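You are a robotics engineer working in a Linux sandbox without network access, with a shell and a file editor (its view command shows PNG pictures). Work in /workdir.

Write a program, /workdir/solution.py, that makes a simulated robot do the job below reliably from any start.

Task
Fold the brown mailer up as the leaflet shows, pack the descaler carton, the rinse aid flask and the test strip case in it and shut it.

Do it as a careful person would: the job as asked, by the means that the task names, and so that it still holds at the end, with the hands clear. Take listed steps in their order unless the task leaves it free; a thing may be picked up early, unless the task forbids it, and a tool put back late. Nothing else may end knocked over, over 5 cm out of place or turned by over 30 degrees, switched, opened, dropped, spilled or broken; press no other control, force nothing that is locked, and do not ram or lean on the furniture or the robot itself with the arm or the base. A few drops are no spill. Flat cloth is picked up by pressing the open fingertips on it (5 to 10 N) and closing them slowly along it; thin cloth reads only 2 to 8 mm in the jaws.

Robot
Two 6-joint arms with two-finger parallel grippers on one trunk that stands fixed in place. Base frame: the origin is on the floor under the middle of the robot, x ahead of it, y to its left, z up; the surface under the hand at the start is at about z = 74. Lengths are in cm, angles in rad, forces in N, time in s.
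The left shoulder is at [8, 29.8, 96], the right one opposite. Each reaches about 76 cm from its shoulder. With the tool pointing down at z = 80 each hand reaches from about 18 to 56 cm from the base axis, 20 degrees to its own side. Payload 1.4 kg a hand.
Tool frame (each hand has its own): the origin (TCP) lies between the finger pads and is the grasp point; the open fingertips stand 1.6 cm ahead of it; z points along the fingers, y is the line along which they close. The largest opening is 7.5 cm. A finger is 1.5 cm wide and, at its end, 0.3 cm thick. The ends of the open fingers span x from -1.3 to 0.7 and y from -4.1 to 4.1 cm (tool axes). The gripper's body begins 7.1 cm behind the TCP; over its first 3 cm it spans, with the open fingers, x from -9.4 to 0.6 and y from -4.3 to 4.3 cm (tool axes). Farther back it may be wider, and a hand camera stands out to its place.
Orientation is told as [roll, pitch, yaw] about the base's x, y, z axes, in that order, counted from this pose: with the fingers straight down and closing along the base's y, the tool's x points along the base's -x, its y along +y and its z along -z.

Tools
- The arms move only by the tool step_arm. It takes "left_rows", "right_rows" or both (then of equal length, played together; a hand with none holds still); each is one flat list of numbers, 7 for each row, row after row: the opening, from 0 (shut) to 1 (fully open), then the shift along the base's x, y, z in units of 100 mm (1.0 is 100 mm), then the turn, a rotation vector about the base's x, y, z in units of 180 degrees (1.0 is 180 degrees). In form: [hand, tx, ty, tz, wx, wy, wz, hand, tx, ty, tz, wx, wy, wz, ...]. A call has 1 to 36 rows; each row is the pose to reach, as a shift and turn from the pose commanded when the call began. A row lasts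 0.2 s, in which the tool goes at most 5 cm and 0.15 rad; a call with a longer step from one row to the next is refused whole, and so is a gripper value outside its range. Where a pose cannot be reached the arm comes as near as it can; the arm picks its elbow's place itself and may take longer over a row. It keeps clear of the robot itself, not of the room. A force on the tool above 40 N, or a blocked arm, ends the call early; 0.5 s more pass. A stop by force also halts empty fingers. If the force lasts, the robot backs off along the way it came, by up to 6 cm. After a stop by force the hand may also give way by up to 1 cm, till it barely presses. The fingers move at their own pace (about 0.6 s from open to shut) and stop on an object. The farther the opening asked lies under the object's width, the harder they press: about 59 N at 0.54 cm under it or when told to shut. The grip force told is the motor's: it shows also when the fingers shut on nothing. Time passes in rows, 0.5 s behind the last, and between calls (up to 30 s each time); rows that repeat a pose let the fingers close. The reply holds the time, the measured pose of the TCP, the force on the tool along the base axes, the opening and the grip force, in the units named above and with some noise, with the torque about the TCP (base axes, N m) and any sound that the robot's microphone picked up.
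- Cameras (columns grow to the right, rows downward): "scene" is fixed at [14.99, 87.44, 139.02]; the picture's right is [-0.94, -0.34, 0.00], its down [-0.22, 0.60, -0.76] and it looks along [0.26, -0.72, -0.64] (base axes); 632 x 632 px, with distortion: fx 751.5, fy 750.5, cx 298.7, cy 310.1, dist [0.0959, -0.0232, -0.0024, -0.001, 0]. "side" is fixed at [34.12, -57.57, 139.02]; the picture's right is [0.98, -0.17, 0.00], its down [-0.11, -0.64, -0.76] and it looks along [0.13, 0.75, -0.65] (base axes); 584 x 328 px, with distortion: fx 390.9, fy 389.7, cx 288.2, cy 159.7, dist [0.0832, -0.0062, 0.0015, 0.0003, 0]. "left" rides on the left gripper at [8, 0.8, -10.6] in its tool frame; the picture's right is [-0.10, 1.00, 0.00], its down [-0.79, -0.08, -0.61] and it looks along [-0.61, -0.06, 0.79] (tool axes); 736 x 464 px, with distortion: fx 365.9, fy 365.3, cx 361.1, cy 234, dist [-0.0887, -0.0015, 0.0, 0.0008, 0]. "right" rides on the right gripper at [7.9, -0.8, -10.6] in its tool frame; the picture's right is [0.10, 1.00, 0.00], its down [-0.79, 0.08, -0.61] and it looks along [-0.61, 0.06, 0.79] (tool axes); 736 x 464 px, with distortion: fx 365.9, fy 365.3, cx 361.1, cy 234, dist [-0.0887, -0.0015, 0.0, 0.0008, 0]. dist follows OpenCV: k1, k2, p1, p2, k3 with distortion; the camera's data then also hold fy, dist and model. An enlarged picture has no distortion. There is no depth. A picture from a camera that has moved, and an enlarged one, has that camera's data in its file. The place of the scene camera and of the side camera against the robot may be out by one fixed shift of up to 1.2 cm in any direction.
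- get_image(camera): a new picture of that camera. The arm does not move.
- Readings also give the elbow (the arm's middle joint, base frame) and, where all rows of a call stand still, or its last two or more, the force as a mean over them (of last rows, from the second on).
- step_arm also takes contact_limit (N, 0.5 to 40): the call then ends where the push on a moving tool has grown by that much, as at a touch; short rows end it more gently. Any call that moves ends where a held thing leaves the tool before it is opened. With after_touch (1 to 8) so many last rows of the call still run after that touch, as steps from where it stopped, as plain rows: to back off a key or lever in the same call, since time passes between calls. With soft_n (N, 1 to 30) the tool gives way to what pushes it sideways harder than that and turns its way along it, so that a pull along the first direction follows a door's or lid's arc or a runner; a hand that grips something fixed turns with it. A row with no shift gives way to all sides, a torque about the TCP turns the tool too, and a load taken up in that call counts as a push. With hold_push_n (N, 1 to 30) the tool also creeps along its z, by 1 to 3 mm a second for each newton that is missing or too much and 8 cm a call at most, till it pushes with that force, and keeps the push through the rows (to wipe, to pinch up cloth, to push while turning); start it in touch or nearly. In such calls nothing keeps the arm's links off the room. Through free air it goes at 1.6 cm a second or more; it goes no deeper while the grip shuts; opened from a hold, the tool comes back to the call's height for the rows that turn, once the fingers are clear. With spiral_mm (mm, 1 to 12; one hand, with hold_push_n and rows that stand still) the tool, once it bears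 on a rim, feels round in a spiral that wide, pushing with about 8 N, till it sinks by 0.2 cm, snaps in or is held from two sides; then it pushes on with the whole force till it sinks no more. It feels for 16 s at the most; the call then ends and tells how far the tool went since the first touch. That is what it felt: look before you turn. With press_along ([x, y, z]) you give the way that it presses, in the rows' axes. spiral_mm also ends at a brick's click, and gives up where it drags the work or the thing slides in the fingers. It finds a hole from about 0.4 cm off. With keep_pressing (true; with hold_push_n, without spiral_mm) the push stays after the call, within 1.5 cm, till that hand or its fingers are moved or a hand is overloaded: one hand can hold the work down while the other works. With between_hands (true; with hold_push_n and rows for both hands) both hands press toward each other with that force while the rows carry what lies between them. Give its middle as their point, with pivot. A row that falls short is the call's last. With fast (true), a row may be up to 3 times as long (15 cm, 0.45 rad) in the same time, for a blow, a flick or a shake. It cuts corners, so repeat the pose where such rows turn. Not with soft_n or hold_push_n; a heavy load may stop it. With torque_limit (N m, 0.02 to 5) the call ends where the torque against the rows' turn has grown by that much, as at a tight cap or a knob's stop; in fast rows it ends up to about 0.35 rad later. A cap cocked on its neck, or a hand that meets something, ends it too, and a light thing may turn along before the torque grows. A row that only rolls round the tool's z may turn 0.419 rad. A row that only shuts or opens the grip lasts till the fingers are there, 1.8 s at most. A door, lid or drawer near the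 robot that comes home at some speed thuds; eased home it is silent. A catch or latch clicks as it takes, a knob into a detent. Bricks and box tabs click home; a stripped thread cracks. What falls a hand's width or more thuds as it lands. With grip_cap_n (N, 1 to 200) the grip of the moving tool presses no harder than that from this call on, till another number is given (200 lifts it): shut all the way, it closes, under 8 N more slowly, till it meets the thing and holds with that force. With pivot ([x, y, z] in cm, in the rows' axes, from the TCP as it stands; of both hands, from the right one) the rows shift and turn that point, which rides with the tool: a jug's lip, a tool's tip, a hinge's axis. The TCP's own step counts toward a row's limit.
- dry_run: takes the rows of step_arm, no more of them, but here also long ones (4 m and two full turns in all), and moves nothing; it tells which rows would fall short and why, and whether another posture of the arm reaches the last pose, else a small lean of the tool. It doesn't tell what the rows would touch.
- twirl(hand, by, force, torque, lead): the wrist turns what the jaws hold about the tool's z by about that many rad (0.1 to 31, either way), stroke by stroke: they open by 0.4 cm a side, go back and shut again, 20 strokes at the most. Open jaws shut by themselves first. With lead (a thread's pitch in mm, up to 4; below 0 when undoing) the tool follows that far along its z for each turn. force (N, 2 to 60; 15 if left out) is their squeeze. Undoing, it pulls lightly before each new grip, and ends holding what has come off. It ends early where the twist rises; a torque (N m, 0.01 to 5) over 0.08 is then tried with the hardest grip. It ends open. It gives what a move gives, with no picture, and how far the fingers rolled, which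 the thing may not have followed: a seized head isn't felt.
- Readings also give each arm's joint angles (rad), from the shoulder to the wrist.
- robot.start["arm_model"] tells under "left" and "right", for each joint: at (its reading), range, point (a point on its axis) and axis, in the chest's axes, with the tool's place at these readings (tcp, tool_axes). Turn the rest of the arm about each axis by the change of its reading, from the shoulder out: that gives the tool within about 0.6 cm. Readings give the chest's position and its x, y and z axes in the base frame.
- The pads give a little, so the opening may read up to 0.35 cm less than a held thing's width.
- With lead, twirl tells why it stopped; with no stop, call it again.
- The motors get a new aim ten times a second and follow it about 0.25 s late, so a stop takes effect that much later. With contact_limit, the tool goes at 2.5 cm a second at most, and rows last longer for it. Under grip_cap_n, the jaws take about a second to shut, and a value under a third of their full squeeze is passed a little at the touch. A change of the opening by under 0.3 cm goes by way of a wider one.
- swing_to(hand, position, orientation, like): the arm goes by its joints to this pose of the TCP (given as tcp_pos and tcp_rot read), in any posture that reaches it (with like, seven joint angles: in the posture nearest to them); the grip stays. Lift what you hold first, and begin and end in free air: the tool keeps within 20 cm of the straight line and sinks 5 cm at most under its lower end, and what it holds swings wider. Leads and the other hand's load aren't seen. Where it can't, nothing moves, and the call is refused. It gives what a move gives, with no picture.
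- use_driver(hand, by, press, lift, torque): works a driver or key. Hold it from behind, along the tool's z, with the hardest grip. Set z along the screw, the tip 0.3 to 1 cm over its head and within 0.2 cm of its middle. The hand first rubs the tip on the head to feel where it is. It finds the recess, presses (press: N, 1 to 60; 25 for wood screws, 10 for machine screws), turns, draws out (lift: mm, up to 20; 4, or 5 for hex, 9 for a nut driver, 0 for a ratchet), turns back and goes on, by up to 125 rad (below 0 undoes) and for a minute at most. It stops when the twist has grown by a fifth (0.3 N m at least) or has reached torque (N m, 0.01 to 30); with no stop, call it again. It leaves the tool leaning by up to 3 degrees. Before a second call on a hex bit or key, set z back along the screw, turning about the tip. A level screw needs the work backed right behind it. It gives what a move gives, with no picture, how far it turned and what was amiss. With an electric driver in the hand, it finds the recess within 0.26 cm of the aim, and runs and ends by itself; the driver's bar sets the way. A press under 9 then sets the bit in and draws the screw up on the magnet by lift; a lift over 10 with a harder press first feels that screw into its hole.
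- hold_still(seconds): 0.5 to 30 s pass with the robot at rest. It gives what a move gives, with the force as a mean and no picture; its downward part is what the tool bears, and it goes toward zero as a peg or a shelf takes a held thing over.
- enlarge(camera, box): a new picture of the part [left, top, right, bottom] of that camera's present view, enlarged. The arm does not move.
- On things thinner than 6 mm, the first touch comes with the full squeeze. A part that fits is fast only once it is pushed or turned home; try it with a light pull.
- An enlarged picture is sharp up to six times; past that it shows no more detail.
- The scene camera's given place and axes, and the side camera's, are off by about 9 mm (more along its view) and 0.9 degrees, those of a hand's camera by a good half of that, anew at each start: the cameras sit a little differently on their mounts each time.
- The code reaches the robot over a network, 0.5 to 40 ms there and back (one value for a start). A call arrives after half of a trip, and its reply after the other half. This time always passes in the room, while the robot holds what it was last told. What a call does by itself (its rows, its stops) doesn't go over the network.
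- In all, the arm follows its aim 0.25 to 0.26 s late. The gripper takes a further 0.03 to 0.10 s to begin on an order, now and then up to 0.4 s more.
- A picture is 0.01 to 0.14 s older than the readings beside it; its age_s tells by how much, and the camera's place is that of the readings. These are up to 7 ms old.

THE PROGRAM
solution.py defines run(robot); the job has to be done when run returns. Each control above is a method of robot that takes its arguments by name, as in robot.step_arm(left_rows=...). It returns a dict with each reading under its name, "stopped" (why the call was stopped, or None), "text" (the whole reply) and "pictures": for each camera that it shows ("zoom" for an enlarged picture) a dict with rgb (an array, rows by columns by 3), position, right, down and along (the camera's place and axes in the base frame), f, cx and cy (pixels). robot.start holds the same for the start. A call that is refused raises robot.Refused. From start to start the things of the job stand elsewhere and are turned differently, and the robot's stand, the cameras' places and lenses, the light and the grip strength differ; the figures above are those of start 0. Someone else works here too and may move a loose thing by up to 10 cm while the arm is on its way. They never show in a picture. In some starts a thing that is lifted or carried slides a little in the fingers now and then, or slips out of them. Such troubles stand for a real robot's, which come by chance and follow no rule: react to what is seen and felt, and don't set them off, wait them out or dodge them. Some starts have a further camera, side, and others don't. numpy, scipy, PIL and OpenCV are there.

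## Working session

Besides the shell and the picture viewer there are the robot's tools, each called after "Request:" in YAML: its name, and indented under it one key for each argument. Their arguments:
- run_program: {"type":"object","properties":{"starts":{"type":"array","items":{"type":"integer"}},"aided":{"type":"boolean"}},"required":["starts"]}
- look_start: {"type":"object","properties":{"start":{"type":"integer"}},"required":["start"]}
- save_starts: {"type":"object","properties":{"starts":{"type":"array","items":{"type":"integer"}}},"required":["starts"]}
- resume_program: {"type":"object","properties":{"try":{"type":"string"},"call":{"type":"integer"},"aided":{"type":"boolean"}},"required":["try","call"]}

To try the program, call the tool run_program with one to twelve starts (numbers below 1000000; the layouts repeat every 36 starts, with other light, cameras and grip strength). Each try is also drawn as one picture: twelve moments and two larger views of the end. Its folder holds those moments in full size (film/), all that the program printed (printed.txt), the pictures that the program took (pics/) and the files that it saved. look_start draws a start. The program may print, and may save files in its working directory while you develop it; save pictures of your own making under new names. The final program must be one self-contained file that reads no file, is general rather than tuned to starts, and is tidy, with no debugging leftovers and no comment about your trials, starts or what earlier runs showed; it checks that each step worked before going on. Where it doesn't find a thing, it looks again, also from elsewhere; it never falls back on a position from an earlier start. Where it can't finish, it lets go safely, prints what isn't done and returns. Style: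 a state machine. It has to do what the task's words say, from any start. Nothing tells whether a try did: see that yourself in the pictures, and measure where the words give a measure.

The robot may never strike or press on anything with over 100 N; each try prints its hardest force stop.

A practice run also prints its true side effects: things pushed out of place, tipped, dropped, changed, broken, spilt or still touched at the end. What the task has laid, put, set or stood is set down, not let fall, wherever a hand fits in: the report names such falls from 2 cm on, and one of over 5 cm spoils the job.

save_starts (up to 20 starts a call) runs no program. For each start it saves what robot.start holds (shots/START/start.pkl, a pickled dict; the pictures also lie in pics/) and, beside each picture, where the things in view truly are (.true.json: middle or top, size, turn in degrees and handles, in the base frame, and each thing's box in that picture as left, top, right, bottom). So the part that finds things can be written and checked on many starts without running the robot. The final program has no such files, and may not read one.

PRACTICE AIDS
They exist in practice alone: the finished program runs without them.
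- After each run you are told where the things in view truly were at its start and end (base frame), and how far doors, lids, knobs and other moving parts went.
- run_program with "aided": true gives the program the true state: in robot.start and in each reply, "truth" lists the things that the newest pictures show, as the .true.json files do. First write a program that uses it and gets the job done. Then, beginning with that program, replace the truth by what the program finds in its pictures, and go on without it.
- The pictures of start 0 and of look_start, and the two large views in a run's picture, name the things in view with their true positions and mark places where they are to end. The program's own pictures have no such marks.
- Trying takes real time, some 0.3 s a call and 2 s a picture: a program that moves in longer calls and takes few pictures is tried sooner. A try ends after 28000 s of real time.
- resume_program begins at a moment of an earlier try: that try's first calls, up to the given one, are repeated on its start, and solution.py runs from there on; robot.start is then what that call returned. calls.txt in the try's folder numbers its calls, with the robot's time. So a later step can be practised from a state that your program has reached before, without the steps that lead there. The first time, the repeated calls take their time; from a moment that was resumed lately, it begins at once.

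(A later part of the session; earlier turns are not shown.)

```bash
cd /workdir; cat dev/base.py
```

```text
import numpy as np, cv2, pickle, time
from scipy.spatial.transform import Rotation as Ro
np.set_printoptions(precision=2,suppress=True,linewidth=170)
D=np.pi/180
A=lambda *v: np.array(v,float)
def rot(v): return Ro.from_rotvec(np.asarray(v,float)).as_matrix()
def rvec(R): return Ro.from_matrix(R).as_rotvec()
def Rx(a): return rot([a*D,0,0])
def Ry(a): return rot([0,a*D,0])
def Rz(a): return rot([0,0,a*D])
def unit(v): v=np.asarray(v,float); return v/np.linalg.norm(v)
DOWN=np.diag([-1.,1,-1])
def from_rpy(r): return Ro.from_euler('xyz',r).as_matrix()@DOWN
def to_rpy(R): return Ro.from_matrix(R@DOWN).as_euler('xyz')
def aim(z,tail):
    z=unit(z); x=-np.asarray(tail,float); x=unit(x-z*(x@z)); return np.c_[x,np.cross(z,x),z]
HANDS=('left','right')
SIDE={'left':1,'right':-1}
LO=A(-2.58,-1.53,0.04,-1.535,0.04,-2.058); HI=A(3.01,2.05,3.05,1.535,3.10,2.058)
FORE=np.hypot(24.5,6.0); FORE_A=np.arctan2(6.0,24.5)
def ik(h,p,R):
    """six joint angles (mirror-free signs as read) or None"""
    sg=SIDE[h]; W=p-4.4*R[:,0]-16.63*R[:,2]-A(6,30*sg,96)
    a=np.arctan2(W[1],W[0]); u=A(np.cos(a),np.sin(a),0); n=A(-u[1],u[0],0)
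    z=R[:,2]; b=np.arcsin(np.clip(z@n,-1,1)); ph=np.arctan2(-(z@u),-z[2])
    r=np.hypot(W[0],W[1])-2+7.4*np.sin(ph); e=W[2]+7.4*np.cos(ph); d=np.hypot(r,e)
    c=(d*d+26.4**2-FORE**2)/(2*d*26.4)
    if abs(c)>1: return None
    q2=np.arctan2(r,e)-np.arccos(c)
    q3=(np.arctan2(r-26.4*np.sin(q2),e-26.4*np.cos(q2))+FORE_A-q2)%(2*np.pi)
    R5=rot(A(0,0,a))@rot(A(0,ph,0))@rot(A(b,0,0))@DOWN; M=R5.T@R
    g=np.arctan2(M[1,0],M[0,0])
    return A(-sg*a,q2,q3,ph+np.pi-q2-q3,np.pi/2+sg*b,-sg*g)
def fk(h,q):
    sg=SIDE[h]; a=-sg*q[0]; ph=q[1]+q[2]+q[3]-np.pi; Y=rot(A(0,0,a))
    f=q[1]+q[2]-FORE_A
    W=A(2+26.4*np.sin(q[1])+FORE*np.sin(f)-7.4*np.sin(ph),0,26.4*np.cos(q[1])+FORE*np.cos(f)-7.4*np.cos(ph))
    R=Y@rot(A(0,ph,0))@rot(A(sg*(q[4]-np.pi/2),0,0))@DOWN@rot(A(0,0,-sg*q[5]))
    return A(6,30*sg,96)+Y@W+4.4*R[:,0]+16.63*R[:,2],R
def margin(h,p,R):
    q=ik(h,p,R)
    return -9 if q is None else min((q-LO).min(),(HI-q).min(),q[2]-FORE_A-0.2)
KP=A(80,80,80,10,10,10)
class Rig:
    def __init__(s,robot):
        s.robot=robot; s.r=robot.start; s.log=[]; s.quiet=False
        if 'left_tcp_pos' not in s.r: s.r=robot.hold_still(seconds=0.5)
        s.off={h:np.zeros(6) for h in HANDS}; s.cap={h:200 for h in HANDS}
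        s.cmd={h:s.read(h) for h in HANDS}; s.des=dict(s.cmd); s.grip={h:min(1,s.r[h+'_gripper_width']/7.5) for h in HANDS}
        s.band={h:np.array([[-.25,-1.3,-1.0,-.9,-.6,-.6],[.25,1.3,.8,.9,.6,.6]])*D for h in HANDS}
        s.bias={h:np.zeros(6) for h in HANDS}; s.dirn={h:np.zeros(6) for h in HANDS}; s.push={h:np.zeros(6) for h in HANDS}
    def read(s,h): return A(*s.r[h+'_tcp_pos']),from_rpy(s.r[h+'_tcp_rot'])
    def pose(s,h): return fk(h,s.q(h))
    def force(s,h): return A(*s.r[h+'_force'])
    def q(s,h): return np.delete(A(*s.r[h+'_joint angles']),2)+s.off[h]
    def comp(s,h,q,w=None):
        w=s.push[h] if w is None else w
        if w.any(): q=q+(jac(h,q).T@A(*(w[:3]/100),*w[3:]))/KP
        lo,hi=s.band[h]; return fk(h,np.clip(q+s.bias[h]-s.off[h]+(lo+hi)/2+(hi-lo)/2*s.dirn[h],LO,HI))
    def send(s,seq,kw={}):
        hs=list(seq); N=len(seq[hs[0]])
        for a in range(0,N,36):
            args={}
            for h in hs:
                p0,R0=s.cmd[h]
                args[h+'_rows']=[float(x) for p,R,g in seq[h][a:a+36] for x in (min(1,max(0,g)),*((p-p0)/10),*(rvec(R@R0.T)/np.pi))]
            s.r=s.robot.step_arm(**args,**kw)
            for h in hs:
                p,R,g=seq[h][a:a+36][-1]; s.cmd[h]=(p,R); s.grip[h]=g
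            s.log.append((s.r['t'],{h:(s.cmd[h],s.des[h],s.q(h),A(*s.force(h),*s.r[h+'_torque'])) for h in HANDS}))
            extra=[l for l in s.r['text'].split('\n') if not l.startswith(('t:','left_','right_','chest','left joints','right joints','stops so far'))]
            if extra: print('  !!',s.r['t'],' | '.join(extra))
            if s.r['stopped']:
                for h in HANDS: s.sync(h)
                return False
            if 'out of reach' in s.r['text']:
                for h in hs:
                    try: s.r=s.robot.swing_to(hand=h,position=s.r[h+'_tcp_pos'],orientation=s.r[h+'_tcp_rot'],like=s.r[h+'_joint angles']); print('  resync',s.r['t'])
                    except s.robot.Refused as e: print('  resync refused',e)
                    s.sync(h)
                return False
        return True
    def sync(s,h): s.cmd[h]=s.read(h); s.des[h]=s.pose(h); s.dirn[h][:]=0; s.push[h]=np.zeros(6); s.bias[h]=np.zeros(6)
    def play(s,step=2.5,turn=0.1,hold=0,kw={},free=False,**paths):
        """paths: hand -> list of (p,R,grip), same length; played together"""
        hs=list(paths); seq={h:[] for h in hs}; last={h:(*s.des[h],s.grip[h],s.push[h]) for h in hs}
        for k in range(len(paths[hs[0]])):
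            n=1; tg={}
            for h in hs:
                p,R,g,w=(*paths[h][k],np.zeros(6))[:4]; p0,R0,g0,w0=last[h]
                tg[h]=(p0 if p is None else np.asarray(p,float),R0 if R is None else R,g0 if g is None else g,w0 if w is None else w)
                n=max(n,int(np.ceil(np.linalg.norm(tg[h][3][:3]-w0[:3])/4-1e-6)))
                n=max(n,int(np.ceil(np.linalg.norm(tg[h][0]-p0)/step-1e-6)),int(np.ceil(np.linalg.norm(rvec(tg[h][1]@R0.T))/turn-1e-6)))
            for h in hs:
                p,R,g,f=tg[h]; p0,R0,g0,f0=last[h]; w=rvec(R@R0.T)
                for i in range(1,n+1): seq[h].append((p0+(p-p0)*i/n,rot(w*i/n)@R0,g0+(g-g0)*i/n,f0+(f-f0)*i/n))
                last[h]=tg[h]
        for h in hs:
            for p,R,g,f in seq[h]:
                if margin(h,p,R)<0: raise RuntimeError('out of reach %s %s %s'%(h,p,ik(h,p,R)))
        out={}; q_before={h:s.q(h) for h in hs}
        for h in hs:
            q0=ik(h,*s.des[h]); out[h]=[]
            for p,R,g,f in seq[h]:
                q=ik(h,p,R); s.dirn[h]=np.clip(s.dirn[h]+np.clip((q-q0)/(0.15*D),-1,1),-1,1); q0=q
                out[h].append((*s.comp(h,q,f),g))
            out[h]+=[out[h][-1]]*hold
            s.des[h]=seq[h][-1][:2]; s.push[h]=seq[h][-1][3]
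        ok=s.send(out,kw)
        if ok and free:
            for h in hs: s.learn(h,q_before[h])
        return ok
    def learn(s,h,q0):
        q=s.q(h); e=ik(h,*s.cmd[h])+s.off[h]-q
        for j in range(6):
            d=s.dirn[h][j]
            if abs(d)>0.99 and ((q[j]-q0[j])*d>0.1*D or (e[j]-s.band[h][int(d>0),j])*d>0) and abs(e[j])<2.5*D:
                s.band[h][int(d>0),j]+=0.6*(e[j]-s.band[h][int(d>0),j])
    def dry(s,**paths):
        args={}
        for h in paths:
            p0,R0=s.cmd[h]; args[h+'_rows']=[float(x) for p,R,g in paths[h] for x in (g,*((p-p0)/10),*(rvec(R@R0.T)/np.pi))]
        return s.robot.dry_run(**args)['text']
    def go(s,h,p=None,R=None,g=None,**k): return s.play(**{h:[(p,R,g,None)]},**k)
    def travel(s,h,p,R,g=None,**k):
        q0=ik(h,*s.des[h]); q1=ik(h,p,R)
        if margin(h,p,R)<0: raise RuntimeError('out of reach %s %s %s'%(h,p,q1))
        n=int(max(np.abs(q1-q0).max()/0.11,np.linalg.norm(p-s.des[h][0])/3.5))+1
        return s.play(**{h:[(*fk(h,q0+(q1-q0)*i/n),g) for i in range(1,n+1)]},step=4.4,turn=0.135,**k)
    def err(s,h):
        pm,Rm=s.pose(h); p,R=s.des[h]; return p-pm,rvec(R@Rm.T)
    def settle(s,*hs,tol=0.15,n=4):
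        for i in range(n):
            todo=[h for h in hs if np.linalg.norm(s.err(h)[0])>tol]
            if not todo: break
            q0={h:s.q(h) for h in todo}; seq={}
            for h in todo:
                q=ik(h,*s.des[h]); e=q-q0[h]
                s.dirn[h]=np.where(abs(e)>A(.06,.08,.08,.15,.15,.4)*D,np.sign(e),s.dirn[h]*0.5)
                seq[h]=[(*s.comp(h,q),s.grip[h])]*2
            s.send(seq)
            for h in todo: s.learn(h,q0[h])
    def trim(s,h,gain=0.8,lim=A(2,2,2,5,5,3)*D): s.bias[h]=np.clip(s.bias[h]+gain*(ik(h,*s.des[h])-s.q(h)),-lim,lim)
    def show(s,h,tag=''):
        p,R=s.pose(h); e,w=s.err(h); print(tag,'t%.1f'%s.r['t'],h[0],'p',p,'err',e,'w',np.round(w/D,1),'F',s.force(h),'g',s.r[h+'_gripper_width'])
    def pic(s,c):
        r=s.robot.get_image(camera=c); s.truth=r.get('truth'); return r['pictures'][c]
    def zoom(s,c,P,rad):
        k=s.robot.start['pictures'].get(c) or s.pic(c)
        q=np.asarray(P)-k['position']; z=q@k['along']
        u=k['cx']+k['f']*q@k['right']/z; v=k['cy']+k['f']*q@k['down']/z; d=k['f']*rad/z
        H,W=k['rgb'].shape[:2]
        r=s.robot.enlarge(camera=c,box=[int(max(u-d,0)),int(max(v-d,0)),int(min(u+d,W)),int(min(v+d,H))]); s.truth=r.get('truth')
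        return r['pictures']['zoom']
def things(r):
    t=r['truth'] if isinstance(r,dict) and 'truth' in r else r
    if isinstance(t,dict): t=t['things']
    return {x['name'].replace('brown mailer ','').replace('brown ',''):x for x in t}
def angles(r):
    T=things(r); m=T.get('mailer')
    ab=lambda n:''.join(w[0] for w in n.split()).upper()
    return (('%s y%s t%s '%(m['centre'],m['yaw'],m['tilt'])) if m else '')+' '.join('%s=%.0f'%(ab(n),T[n]['now']) for n in sorted(T) if 'now' in T[n])

class Frame:
    def __init__(s,c,yaw): s.c=A(c[0],c[1],74.0); s.R=Rz(yaw); s.yaw=yaw
    def P(s,*v): return s.c+s.R@A(*v)
    def V(s,*v): return s.R@A(*v)
    def tool(s,tip,z,tail,g=0,off=(0,0,1.6),f=(0,0,0)):
        R=aim(s.V(*z),s.V(*tail)); F=s.V(*f); return s.P(*tip)-R@A(*off),R,g,A(*F,*np.cross(R@A(*off)/100,F))
def truth_frame(r):
    m=things(r)['mailer']; return Frame(m['centre'],m['yaw'])
sn=lambda a:np.sin(a*D); cs=lambda a:np.cos(a*D)
def project(k,P):
    q=np.asarray(P,float)-k['position']; z=q@k['along']; z=np.where(z>0.5,z,np.nan)
    x=q@k['right']/z; y=q@k['down']/z
    if 'dist' in k:
        k1,k2,p1,p2,k3=k['dist']; r2=x*x+y*y; r2=np.where(r2<2.2,r2,np.nan); s=1+r2*(k1+r2*(k2+r2*k3))
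        x,y=x*s+2*p1*x*y+p2*(r2+2*x*x),y*s+p1*(r2+2*y*y)+2*p2*x*y
    return np.stack([k['cx']+k['f']*x,k['cy']+k.get('fy',k['f'])*y],-1)
def rays(k,uv):
    uv=np.asarray(uv,float); x=(uv[...,0]-k['cx'])/k['f']; y=(uv[...,1]-k['cy'])/k.get('fy',k['f'])
    if 'dist' in k:
        k1,k2,p1,p2,k3=k['dist']; a,b=x,y
        for _ in range(8):
            r2=x*x+y*y; s=1+r2*(k1+r2*(k2+r2*k3))
            x,y=(a-2*p1*x*y-p2*(r2+2*x*x))/s,(b-p1*(r2+2*y*y)-2*p2*x*y)/s
    return x[...,None]*k['right']+y[...,None]*k['down']+k['along']
def on_plane(k,uv,z):
    d=rays(k,uv); return k['position']+d*((z-k['position'][2])/d[...,2])[...,None]
def sample(k,P):
    uv=np.nan_to_num(project(k,P),nan=-99).astype(np.float32)
    return cv2.remap(k['rgb'],uv[...,0],uv[...,1],cv2.INTER_LINEAR)
def jac(h,q,off=(0,0,0)):
    """6x6: tip velocity (cm) and turn (rad) per joint rad"""
    p0,R0=fk(h,q); J=np.zeros((6,6))
    for j in range(6):
        d=np.zeros(6); d[j]=1e-5; p,R=fk(h,q+d)
        J[:3,j]=(p+R@A(*off)-p0-R0@A(*off))/1e-5; J[3:,j]=rvec(R@R0.T)/1e-5
    return J
```

```bash
cd /workdir; cat dev/p5.py
```

```text
from itertools import product
X,Y,Z=np.eye(3)
HAND={1:'right',-1:'left'}
OTHER={'left':'right','right':'left'}
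def way(o,a): return o*cs(a)+Z*sn(a)
def W(tip,z,tail,g=0,f=(0,0,0),jaw=None,lean=0):
    """waypoint in the box frame; jaw: direction of the finger whose tip is placed"""
    R=aim(z,tail)@Ry(-lean); off=A(0.6*np.clip(lean/8,-1,1),0 if jaw is None else np.sign(R[:,1]@jaw)*3.75*g,1.6)
    return A(*tip)-R@off,R,g,A(*f,*np.cross(R@off/100,f))
def world(F,path): return [(F.c+F.R@p,F.R@R,g,A(*F.R@w[:3],*F.R@w[3:])) for p,R,g,w in path]
def turned(path,about,Q,shift=0): return [(about+Q@(p-about)+shift,Q@R,g,A(*Q@w[:3],*Q@w[3:])) for p,R,g,w in path]
def loaded(w,f,m=(0,0,0)): return w[0],w[1],w[2],A(*f,*m)
def opened(w,g): return w[0],w[1],g,w[3]
def drawn(w,d,g=None): return w[0]-d*w[1][:,2],w[1],w[2] if g is None else g,np.zeros(6)
def raised(w,d,g=None): return w[0]+d*Z,w[1],w[2] if g is None else g,np.zeros(6)
FINGER=np.array([(-0.2,0.2,0.7,0.9),(-1.2,0.3,-1.7,1.8),(-1.4,0.9,-4.6,2.2),(-5,0.7,-5,1.8),(-8,0.3,-6,1.5)])
BODY=np.array([(x,y,-8,2.0) for x in (-1,-7.8) for y in (-2.8,0,2.8)]+[(-4.4,y,-8.8,2.2) for y in (-3.4,3.4)]+[(-4.4,0,z,3.3) for z in (-11.5,-15.5,-19)]+[(1,0,-13,1),(4.5,0,-12.5,1),(8.5,0,-11.3,1.9)])
def balls(h,p,R,g,q=None):
    q=ik(h,p,R) if q is None else q; a=-SIDE[h]*q[0]; u=A(np.cos(a),np.sin(a),0); d=lambda t:u*np.sin(t)+Z*np.cos(t)
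    B=np.vstack([(FINGER+(0,3.75*g,0,0))*(1,k,1,1) for k in (1,-1)]+[BODY]); B[:,:3]=p+B[:,:3]@R.T
    S=A(6,30*SIDE[h],96)+2*u; E=S+26.4*d(q[1]); J=E+FORE*d(q[1]+q[2]-FORE_A); ph=q[1]+q[2]+q[3]-np.pi; Wc=J-7.4*d(ph); n=d(ph+np.pi/2); K=E+6*d(q[1]+q[2]-np.pi/2)
    arm=[(*(Wc+4.5*n),3.8),(*J,4.6)]+[(*(K+(J-K)*t),4.0) for t in (0.05,0.25,0.45,0.65,0.82)]+[(*E,5.0)]+[(*(S+(E-S)*t),4.2) for t in (0.5,0.75)]
    return np.vstack([B,arm])
def gap(B,C): return (np.linalg.norm(B[:,None,:3]-C[None,:,:3],axis=2)-B[:,None,3]-C[None,:,3]).min()
def room(B): return min((np.hypot(np.maximum(B[:-3,0]-15,0),np.maximum(B[:-3,2]-89,0))-B[:-3,3]).min(),(B[10:,2]-B[10:,3]).min()-74)
def ease(h,path):
    """how easily the hand follows a path (above 0: it can), and the room it sweeps"""
    m=1; swept=[]
    for p,R,g,w in path:
        q=ik(h,p,R); m=min(m,(margin(h,p,R)-0.03)/0.25,-1 if q is None else (q[2]-FORE_A-0.4)/0.5)
        if m<0: return m-1,None
        swept.append(balls(h,p,R,g)); m=min(m,(room(swept[-1])-0.8)/3)
    return m,np.vstack(swept)
def pry(H,o,L,tail,lean,top=28,N=21):
    a0=max(L+0.7-7.5,-0.5); wide=L+0.7-a0; P=H+o*a0+0.3*Z
    def w(a,width,up=0,f=0,edge=0):
        p,R,g,F=W(P+up*Z,-way(o,a+90),tail,width/7.5,-f*Z,-o,lean); F[3:]+=np.cross(o*0.07,-edge*Z); return p,R,g,F
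    sq=lambda w,by=1.0:opened(w,w[2]-by/7.5)
    return dict(over=[w(-2,wide,6),w(-2,wide,0.9)],press=[w(-2,wide,0,3),w(-2.3,wide,0,N,2)],close=[sq(w(-2.3,L-a0,0,N,2))],
        lift=[sq(w(a,L-a0*cs(a),0,N,-a/20)) for a in np.linspace(0,top,5)[1:]],leave=[w(top,7.5,0,N),w(top,7.5,0.3,2),w(top-4,7.5,2),w(top/2,7.5,6)])
def wedge(H,o,L,tail,lean,t,top,k,a0=10,pre=5.5,rest=88):
    r=L-1.2; k=1.2*k; shut=t>22; full=0 if shut else 7.5; H=H+0.3*o*shut
    def w(a,r,width,f=(0,0,0),up=0,t=t): return W(H+way(o,a)*r+(0.15+up)*Z+0.15*way(o,a-90)*min(1,a/60),-way(o,90-t),tail,width/7.5,f,o,lean)
    def at(a):
        e=90-t; bite=np.interp(a,(a0,35,70),(L*sn(a0)-0.3,L*sn(a0)-0.3,L-r)); Ft=k*(0.47*a+5)*D/(L/100 if a<e else r/100)
        f=Ft*way(o,a+90)-np.interp(a,(30,70,100,140),(pre,3,2.5,1))*way(o,a); wd=np.interp(a,(20,80),(full,0.4*full))
        if a<e: return W(H+0.15*Z+way(o,a)*L-bite*way(o,e-12*shut),-way(o,e),tail,wd/7.5,f,o,lean)
        return w(a,r,wd,f)
    low=0.15 if t>4 else 0.35; first=at(a0)
    return dict(over=[w(0,L+1,full,up=6),w(0,L+1,full,up=low+0.1)],meet=[raised(first,0),first],lift=[at(a) for a in np.arange(a0+10,91,10)],
        fold=[at(a) for a in np.linspace(100,top,6)],back=[at(a) for a in np.linspace(top,rest+10,4)[1:]]+[loaded(at(rest),(0,0,0))])
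def holder(P,tail,lean,tilt=0,g=1,f=25):
    z=-way(np.cross(tail,Z),90+tilt); w=lambda up,f=0:W(A(*P,0.3+up),z,tail,g,-f*Z,lean=lean)
    return dict(over=[w(11),w(0.8)],press=[w(0,3),w(0,3),w(0,f)],leave=[w(0),w(1.5),w(11)])
def clamp(P,z,tail,lean): return W(P,z,tail,0,lean=lean)
def flat(m): return [w for part in m.values() for w in part]
def ends(m): return [w for part in m.values() for w in (part[0],part[len(part)//2],part[-1])]
FLAP={'front wall':(A(0,-5.39,0),-Y,6.91,0.317),'right lid wing':(A(8.72,18.3,0),X,6.0,0.16),'left lid wing':(A(-8.72,18.3,0),-X,6.0,0.16),
      'right inner wall':(A(17.41,0,0),X,6.89,0.086),'left inner wall':(A(-17.41,0,0),-X,6.89,0.086)}
def ranked(F,options):
    out=[]
    for h,m,cost,tag in options:
        e,B=ease(h,world(F,ends(m)))
        if e>0: out.append((e-cost,h,m,B,tag))
    return sorted(out,key=lambda x:-x[0])
def plan_pry(F,name,hands=HANDS):
    H,o,L,k=FLAP[name]; n=np.cross(Z,o)
    return ranked(F,((h,pry(H+d*n,o,L,sg*n,lean,top),abs(lean)/60+(30-top)/12,(d,sg,lean,top)) for h in hands for d in ((-7,-3.5,3.5,7) if 'front' in name else (0,)) for sg in (1,-1) for lean in (-14,0,12,22,30) for top in (26,30)))
def plan_wedge(F,name,top,spots,hands=HANDS):
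    H,o,L,k=FLAP[name]; n=np.cross(Z,o); best=None
    for h in hands:
        push=ranked(F,((h,wedge(H+d*n,o,L,sg*n,lean,t,top,k),abs(lean)/100+max(0,20-t+12*(t>22))/50,(d,sg,lean,t)) for d in ((-7,-3.5,3.5,7) if 'front' in name else (0,)) for sg in (1,-1) for lean in (-15,0,15,28) for t in (0,10,20,25,32)))[:20]
        hold=ranked(F,((OTHER[h],holder(P,Rz(a)@X,lean),c,(P,a,lean)) for P,c in spots for a in range(0,360,45) for lean in (-20,0,18,30)))
        for a in push:
            for b in hold:
                sc=min(a[0],b[0])+0.2*(a[0]+b[0])-abs((A(*b[4][0],0)-H)@n-a[4][0])/25
                if best and sc<best[0]: continue
                g=gap(a[3],balls(b[1],*world(F,b[2]['press'])[0][:3])); sc-=max(0,6-g)/5
                if g>3.5 and (not best or sc>best[0]): best=(sc,a,b,g)
    return best
BASE_SPOTS=[((x,y),0) for x in (-7,-3.5,0,3.5,7) for y in (-1,1)]
class Job:
    def __init__(s,robot):
        s.G=Rig(robot); s.robot=robot; s.F=truth_frame(s.G.r); s.held={}; s.ang={}; s.shots=True; s.sim=type(getattr(robot,'_r',robot)).__name__=='Sim'
    def look(s,h=None):
        if not s.sim and ('mailer' not in things(s.G.r) or h=='all'):
            s.note(); s.G.zoom('side',s.F.P(0,3,3),12); s.G.r['truth']=s.G.truth
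        s.F=truth_frame(s.G.r); s.note()
    def note(s): s.ang.update({n:t['now'] for n,t in things(s.G.r).items() if 'now' in t})
    def mark(s,tag,h=None):
        r=s.G.r; s.note(); print('%-9s'%tag,'t%.0f'%r['t'],' '.join(w for w in angles(r).split() if not w.endswith(('=0','=-0','=1','=-1'))),*(['| e',s.F.R.T@s.G.err(h)[0],'w',np.round(s.F.R.T@s.G.err(h)[1]/D),'F',np.round(s.F.R.T@s.G.force(h)),'g',r[h+'_gripper_width'],r[h+'_gripper_force']] if h else []))
        if s.sim: s.robot.snap(tag); s.robot.report()
    def shot(s,cams=('side',),at=(0,5,5),rad=22):
        if not s.sim and s.shots:
            for c in cams: s.G.zoom(c,s.F.P(*at),rad)
    def move(s,h,path,**k): return s.G.play(**{h:world(s.F,path)},**k)
    def wait(s,t): s.G.r=s.robot.hold_still(seconds=t)
    def park(s,h):
        p,R=s.G.des[h]; s.G.go(h,A(p[0],p[1],max(p[2],88)),R); s.G.travel(h,A(30,36*SIDE[h],96),DOWN)
    def over(s,h,w,z=87):
        (p,R,g,_),=world(s.F,[w]); s.G.travel(h,A(p[0],p[1],max(p[2],z)),R,g)
    def hold(s,h,m):
        s.over(h,m['over'][0]); s.move(h,m['over'],step=2,hold=1,free=True); s.move(h,m['press'],step=0.4); s.held[h]=m
    def let_go(s,h): s.move(h,s.held.pop(h)['leave'],step=1.5)
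    def pry(s,name,hands=HANDS):
        sc,h,m,B,tag=plan_pry(s.F,name,hands)[0]; print('pry',name,h,tag,round(sc,2))
        s.over(h,m['over'][0]); s.move(h,m['over'],hold=1,free=True); s.G.settle(h); s.move(h,m['press'],step=0.4,hold=1); s.mark('pressed',h)
        s.move(h,m['close'],hold=4,kw=dict(grip_cap_n=13)); s.mark('pinched',h); s.move(h,m['lift'],step=2,turn=0.1,hold=8); s.mark('tilted',h)
        s.move(h,m['leave'],step=1.5,kw=dict(grip_cap_n=200)); s.look(h); s.mark('pried'); return h
    def wedge(s,name,top,spots,hands=HANDS,wait=10):
        sc,a,b,g=plan_wedge(s.F,name,top,spots,hands); print('wedge',name,a[1],a[4],'hold',b[4],'gap %.1f score %.2f'%(g,sc)); h,m=a[1:3]
        s.park(h); s.hold(b[1],b[2]); s.over(h,m['over'][0]); s.move(h,m['over'],hold=1,free=True); s.G.settle(h); s.mark('beside',h)
        s.move(h,m['meet'],step=0.5,hold=1); s.mark('met',h); s.move(h,m['lift'][:3],step=1); s.mark('lifting',h); s.move(h,m['lift'][3:],step=1); s.mark('lifted',h)
        if top>100: s.move(h,m['fold'],step=1); s.mark('folded',h); s.wait(wait); s.mark('held',h); s.move(h,m['back'],step=1.5); s.mark('eased',h)
        return h,m
    def carry(s,h,grip,c,yaw):
        F0=s.F; n=int(max(abs(yaw-F0.yaw)/6,np.linalg.norm(A(*c)-F0.c[:2])/1.5))+2
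        Fs=[Frame(F0.c[:2]+(A(*c)-F0.c[:2])*u,F0.yaw+(yaw-F0.yaw)*u) for u in np.linspace(0,1,n)]
        s.G.play(**{h:[world(F,[raised(grip,0.4)])[0] for F in Fs]+world(Fs[-1],[grip])},turn=0.13,hold=1); s.F=Fs[-1]; s.G.settle(h); s.mark('carried',h)
def ear(k,j,wall0=84,wall=89):
    """k: right/left, j: back/front"""
    H=A(k*9.49,j*5.39,0.15); top=149 if j>0 else 155
    def w(e,g=0,m=0,wall=wall,e_at=None,r=3.4,out=0):
        up=way(j*Y,wall); n=way(j*Y,wall+90); d=k*X*cs(e)+n*sn(e); d2=d if e_at is None else k*X*cs(e_at)+n*sn(e_at)
        p,R,g,_=W(H+r*d2+4.6*up-out*n,-up,-j*d,g,lean=22*(j>0)); return p,R,g,A(0,0,0,*(m*0.128*(0.47*e+5)*D*np.cross(d,-k*X*sn(e)+n*cs(e))))
    e0=0 if j>0 else 22
    first=w(e0,0.45,0,wall0,0,3.2,0.2*(j<0))
    return dict(over=[raised(first,7),first],shut=[w(e0+8,0.3,0,wall0),w(e0+8,0,0,wall0)],fold=[w(e,0,1) for e in np.linspace(e0+20,top,12)],back=[w(e,0,(e-90)/70) for e in np.linspace(top,92,6)[1:]],leave=[w(92,0.25),w(92,0.25),raised(w(92,0.25),7)])
def side_point(k,a,b,r):
    o=k*X; return A(k*9.82,-0.4,0.15)+6.91*way(o,a)+0.68*way(o,a+b/2)+r*way(o,a+b)+0.15*way(o,a+b-90)
def roll(k,lean=22):
    o=k*X
    def w(a,b,r,t,width,f=(0,0,0),back=0): return W(side_point(k,a,b,r)+back*o,-way(o,90-t),Y,width/7.5,f,-o,lean)
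    def edge(a,b,bite,pre):
        return W(side_point(k,a,b,6.89)+0.3*o-bite*way(o,70),-way(o,58),Y,0,-pre*way(o,a+b/2)+1.5*way(o,a+b+90),-o,lean)
    start=W(A(k*25.5,-0.4,0.4),-way(o,58),Y,0,lean=lean)
    return dict(over=[raised(start,6),start],meet=[edge(0,11,0.9,2.5)],lift=[edge(8,18,0.9,3),edge(16,24,1.0,2.5),edge(26,30,1.8,2),edge(36,36,3.2,1)],
      curl=[w(46,44,3.3,33,0,-2.5*o,0.3),w(60,50,3.3,35,0,-3*o,0.3),w(74,58,3.3,38,3,3*way(o,215),0.2),w(84,72,3.3,38,7.5,3*way(o,225)),w(90,88,3.3,36,7.5,3*way(o,240))],
      home=[w(91,90,3.3,34,4.5,-2*Z)],down=[w(91,b,3.3,t,(0.68*sn(b/2)+3.3*sn(b)-0.15*cs(b)+0.1)/cs(t)-0.35,-f*Z) for b,t,f in ((110,26,3),(130,17,3),(150,8,2),(168,2,1))],
      shut=[w(90,180,3.5,0,0.98),opened(w(90,180,3.5,0,0.98),0)],leave=[opened(w(90,180,3.5,0,0.98),0.35),raised(w(90,180,3.5,0,0.98),8,0.35)])
def do_ear(s,k,j):
    h=HAND[k]; m=ear(k,j,s.ang['back wall' if j>0 else 'front wall']); s.over(h,m['over'][0],90); s.move(h,m['over'],hold=1,free=True); s.G.settle(h); s.move(h,m['shut'],hold=3); s.mark('ear held',h)
    s.move(h,m['fold'][:6],turn=0.13); s.mark('ear half',h); s.move(h,m['fold'][6:],turn=0.13); s.mark('ear over',h); s.wait(6.5+1.5*j); s.move(h,m['back'],turn=0.13); s.mark('ear back',h); s.move(h,m['leave']); s.mark('ear free')
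def do_side(s,k):
    h=HAND[k]; m=roll(k); s.over(h,m['over'][0],88); s.move(h,m['over'],hold=1,free=True); s.G.settle(h); s.move(h,m['meet'],step=0.5,hold=1); s.mark('met',h)
    for part in ('lift','curl','home','down'):
        for w in m[part]: s.move(h,[w],step=1); s.mark(part,h)
    s.move(h,m['shut'],hold=4); s.mark('shut',h); s.shot(at=(0,0,4),rad=16); s.move(h,m['leave'],hold=1); s.mark('left')
```

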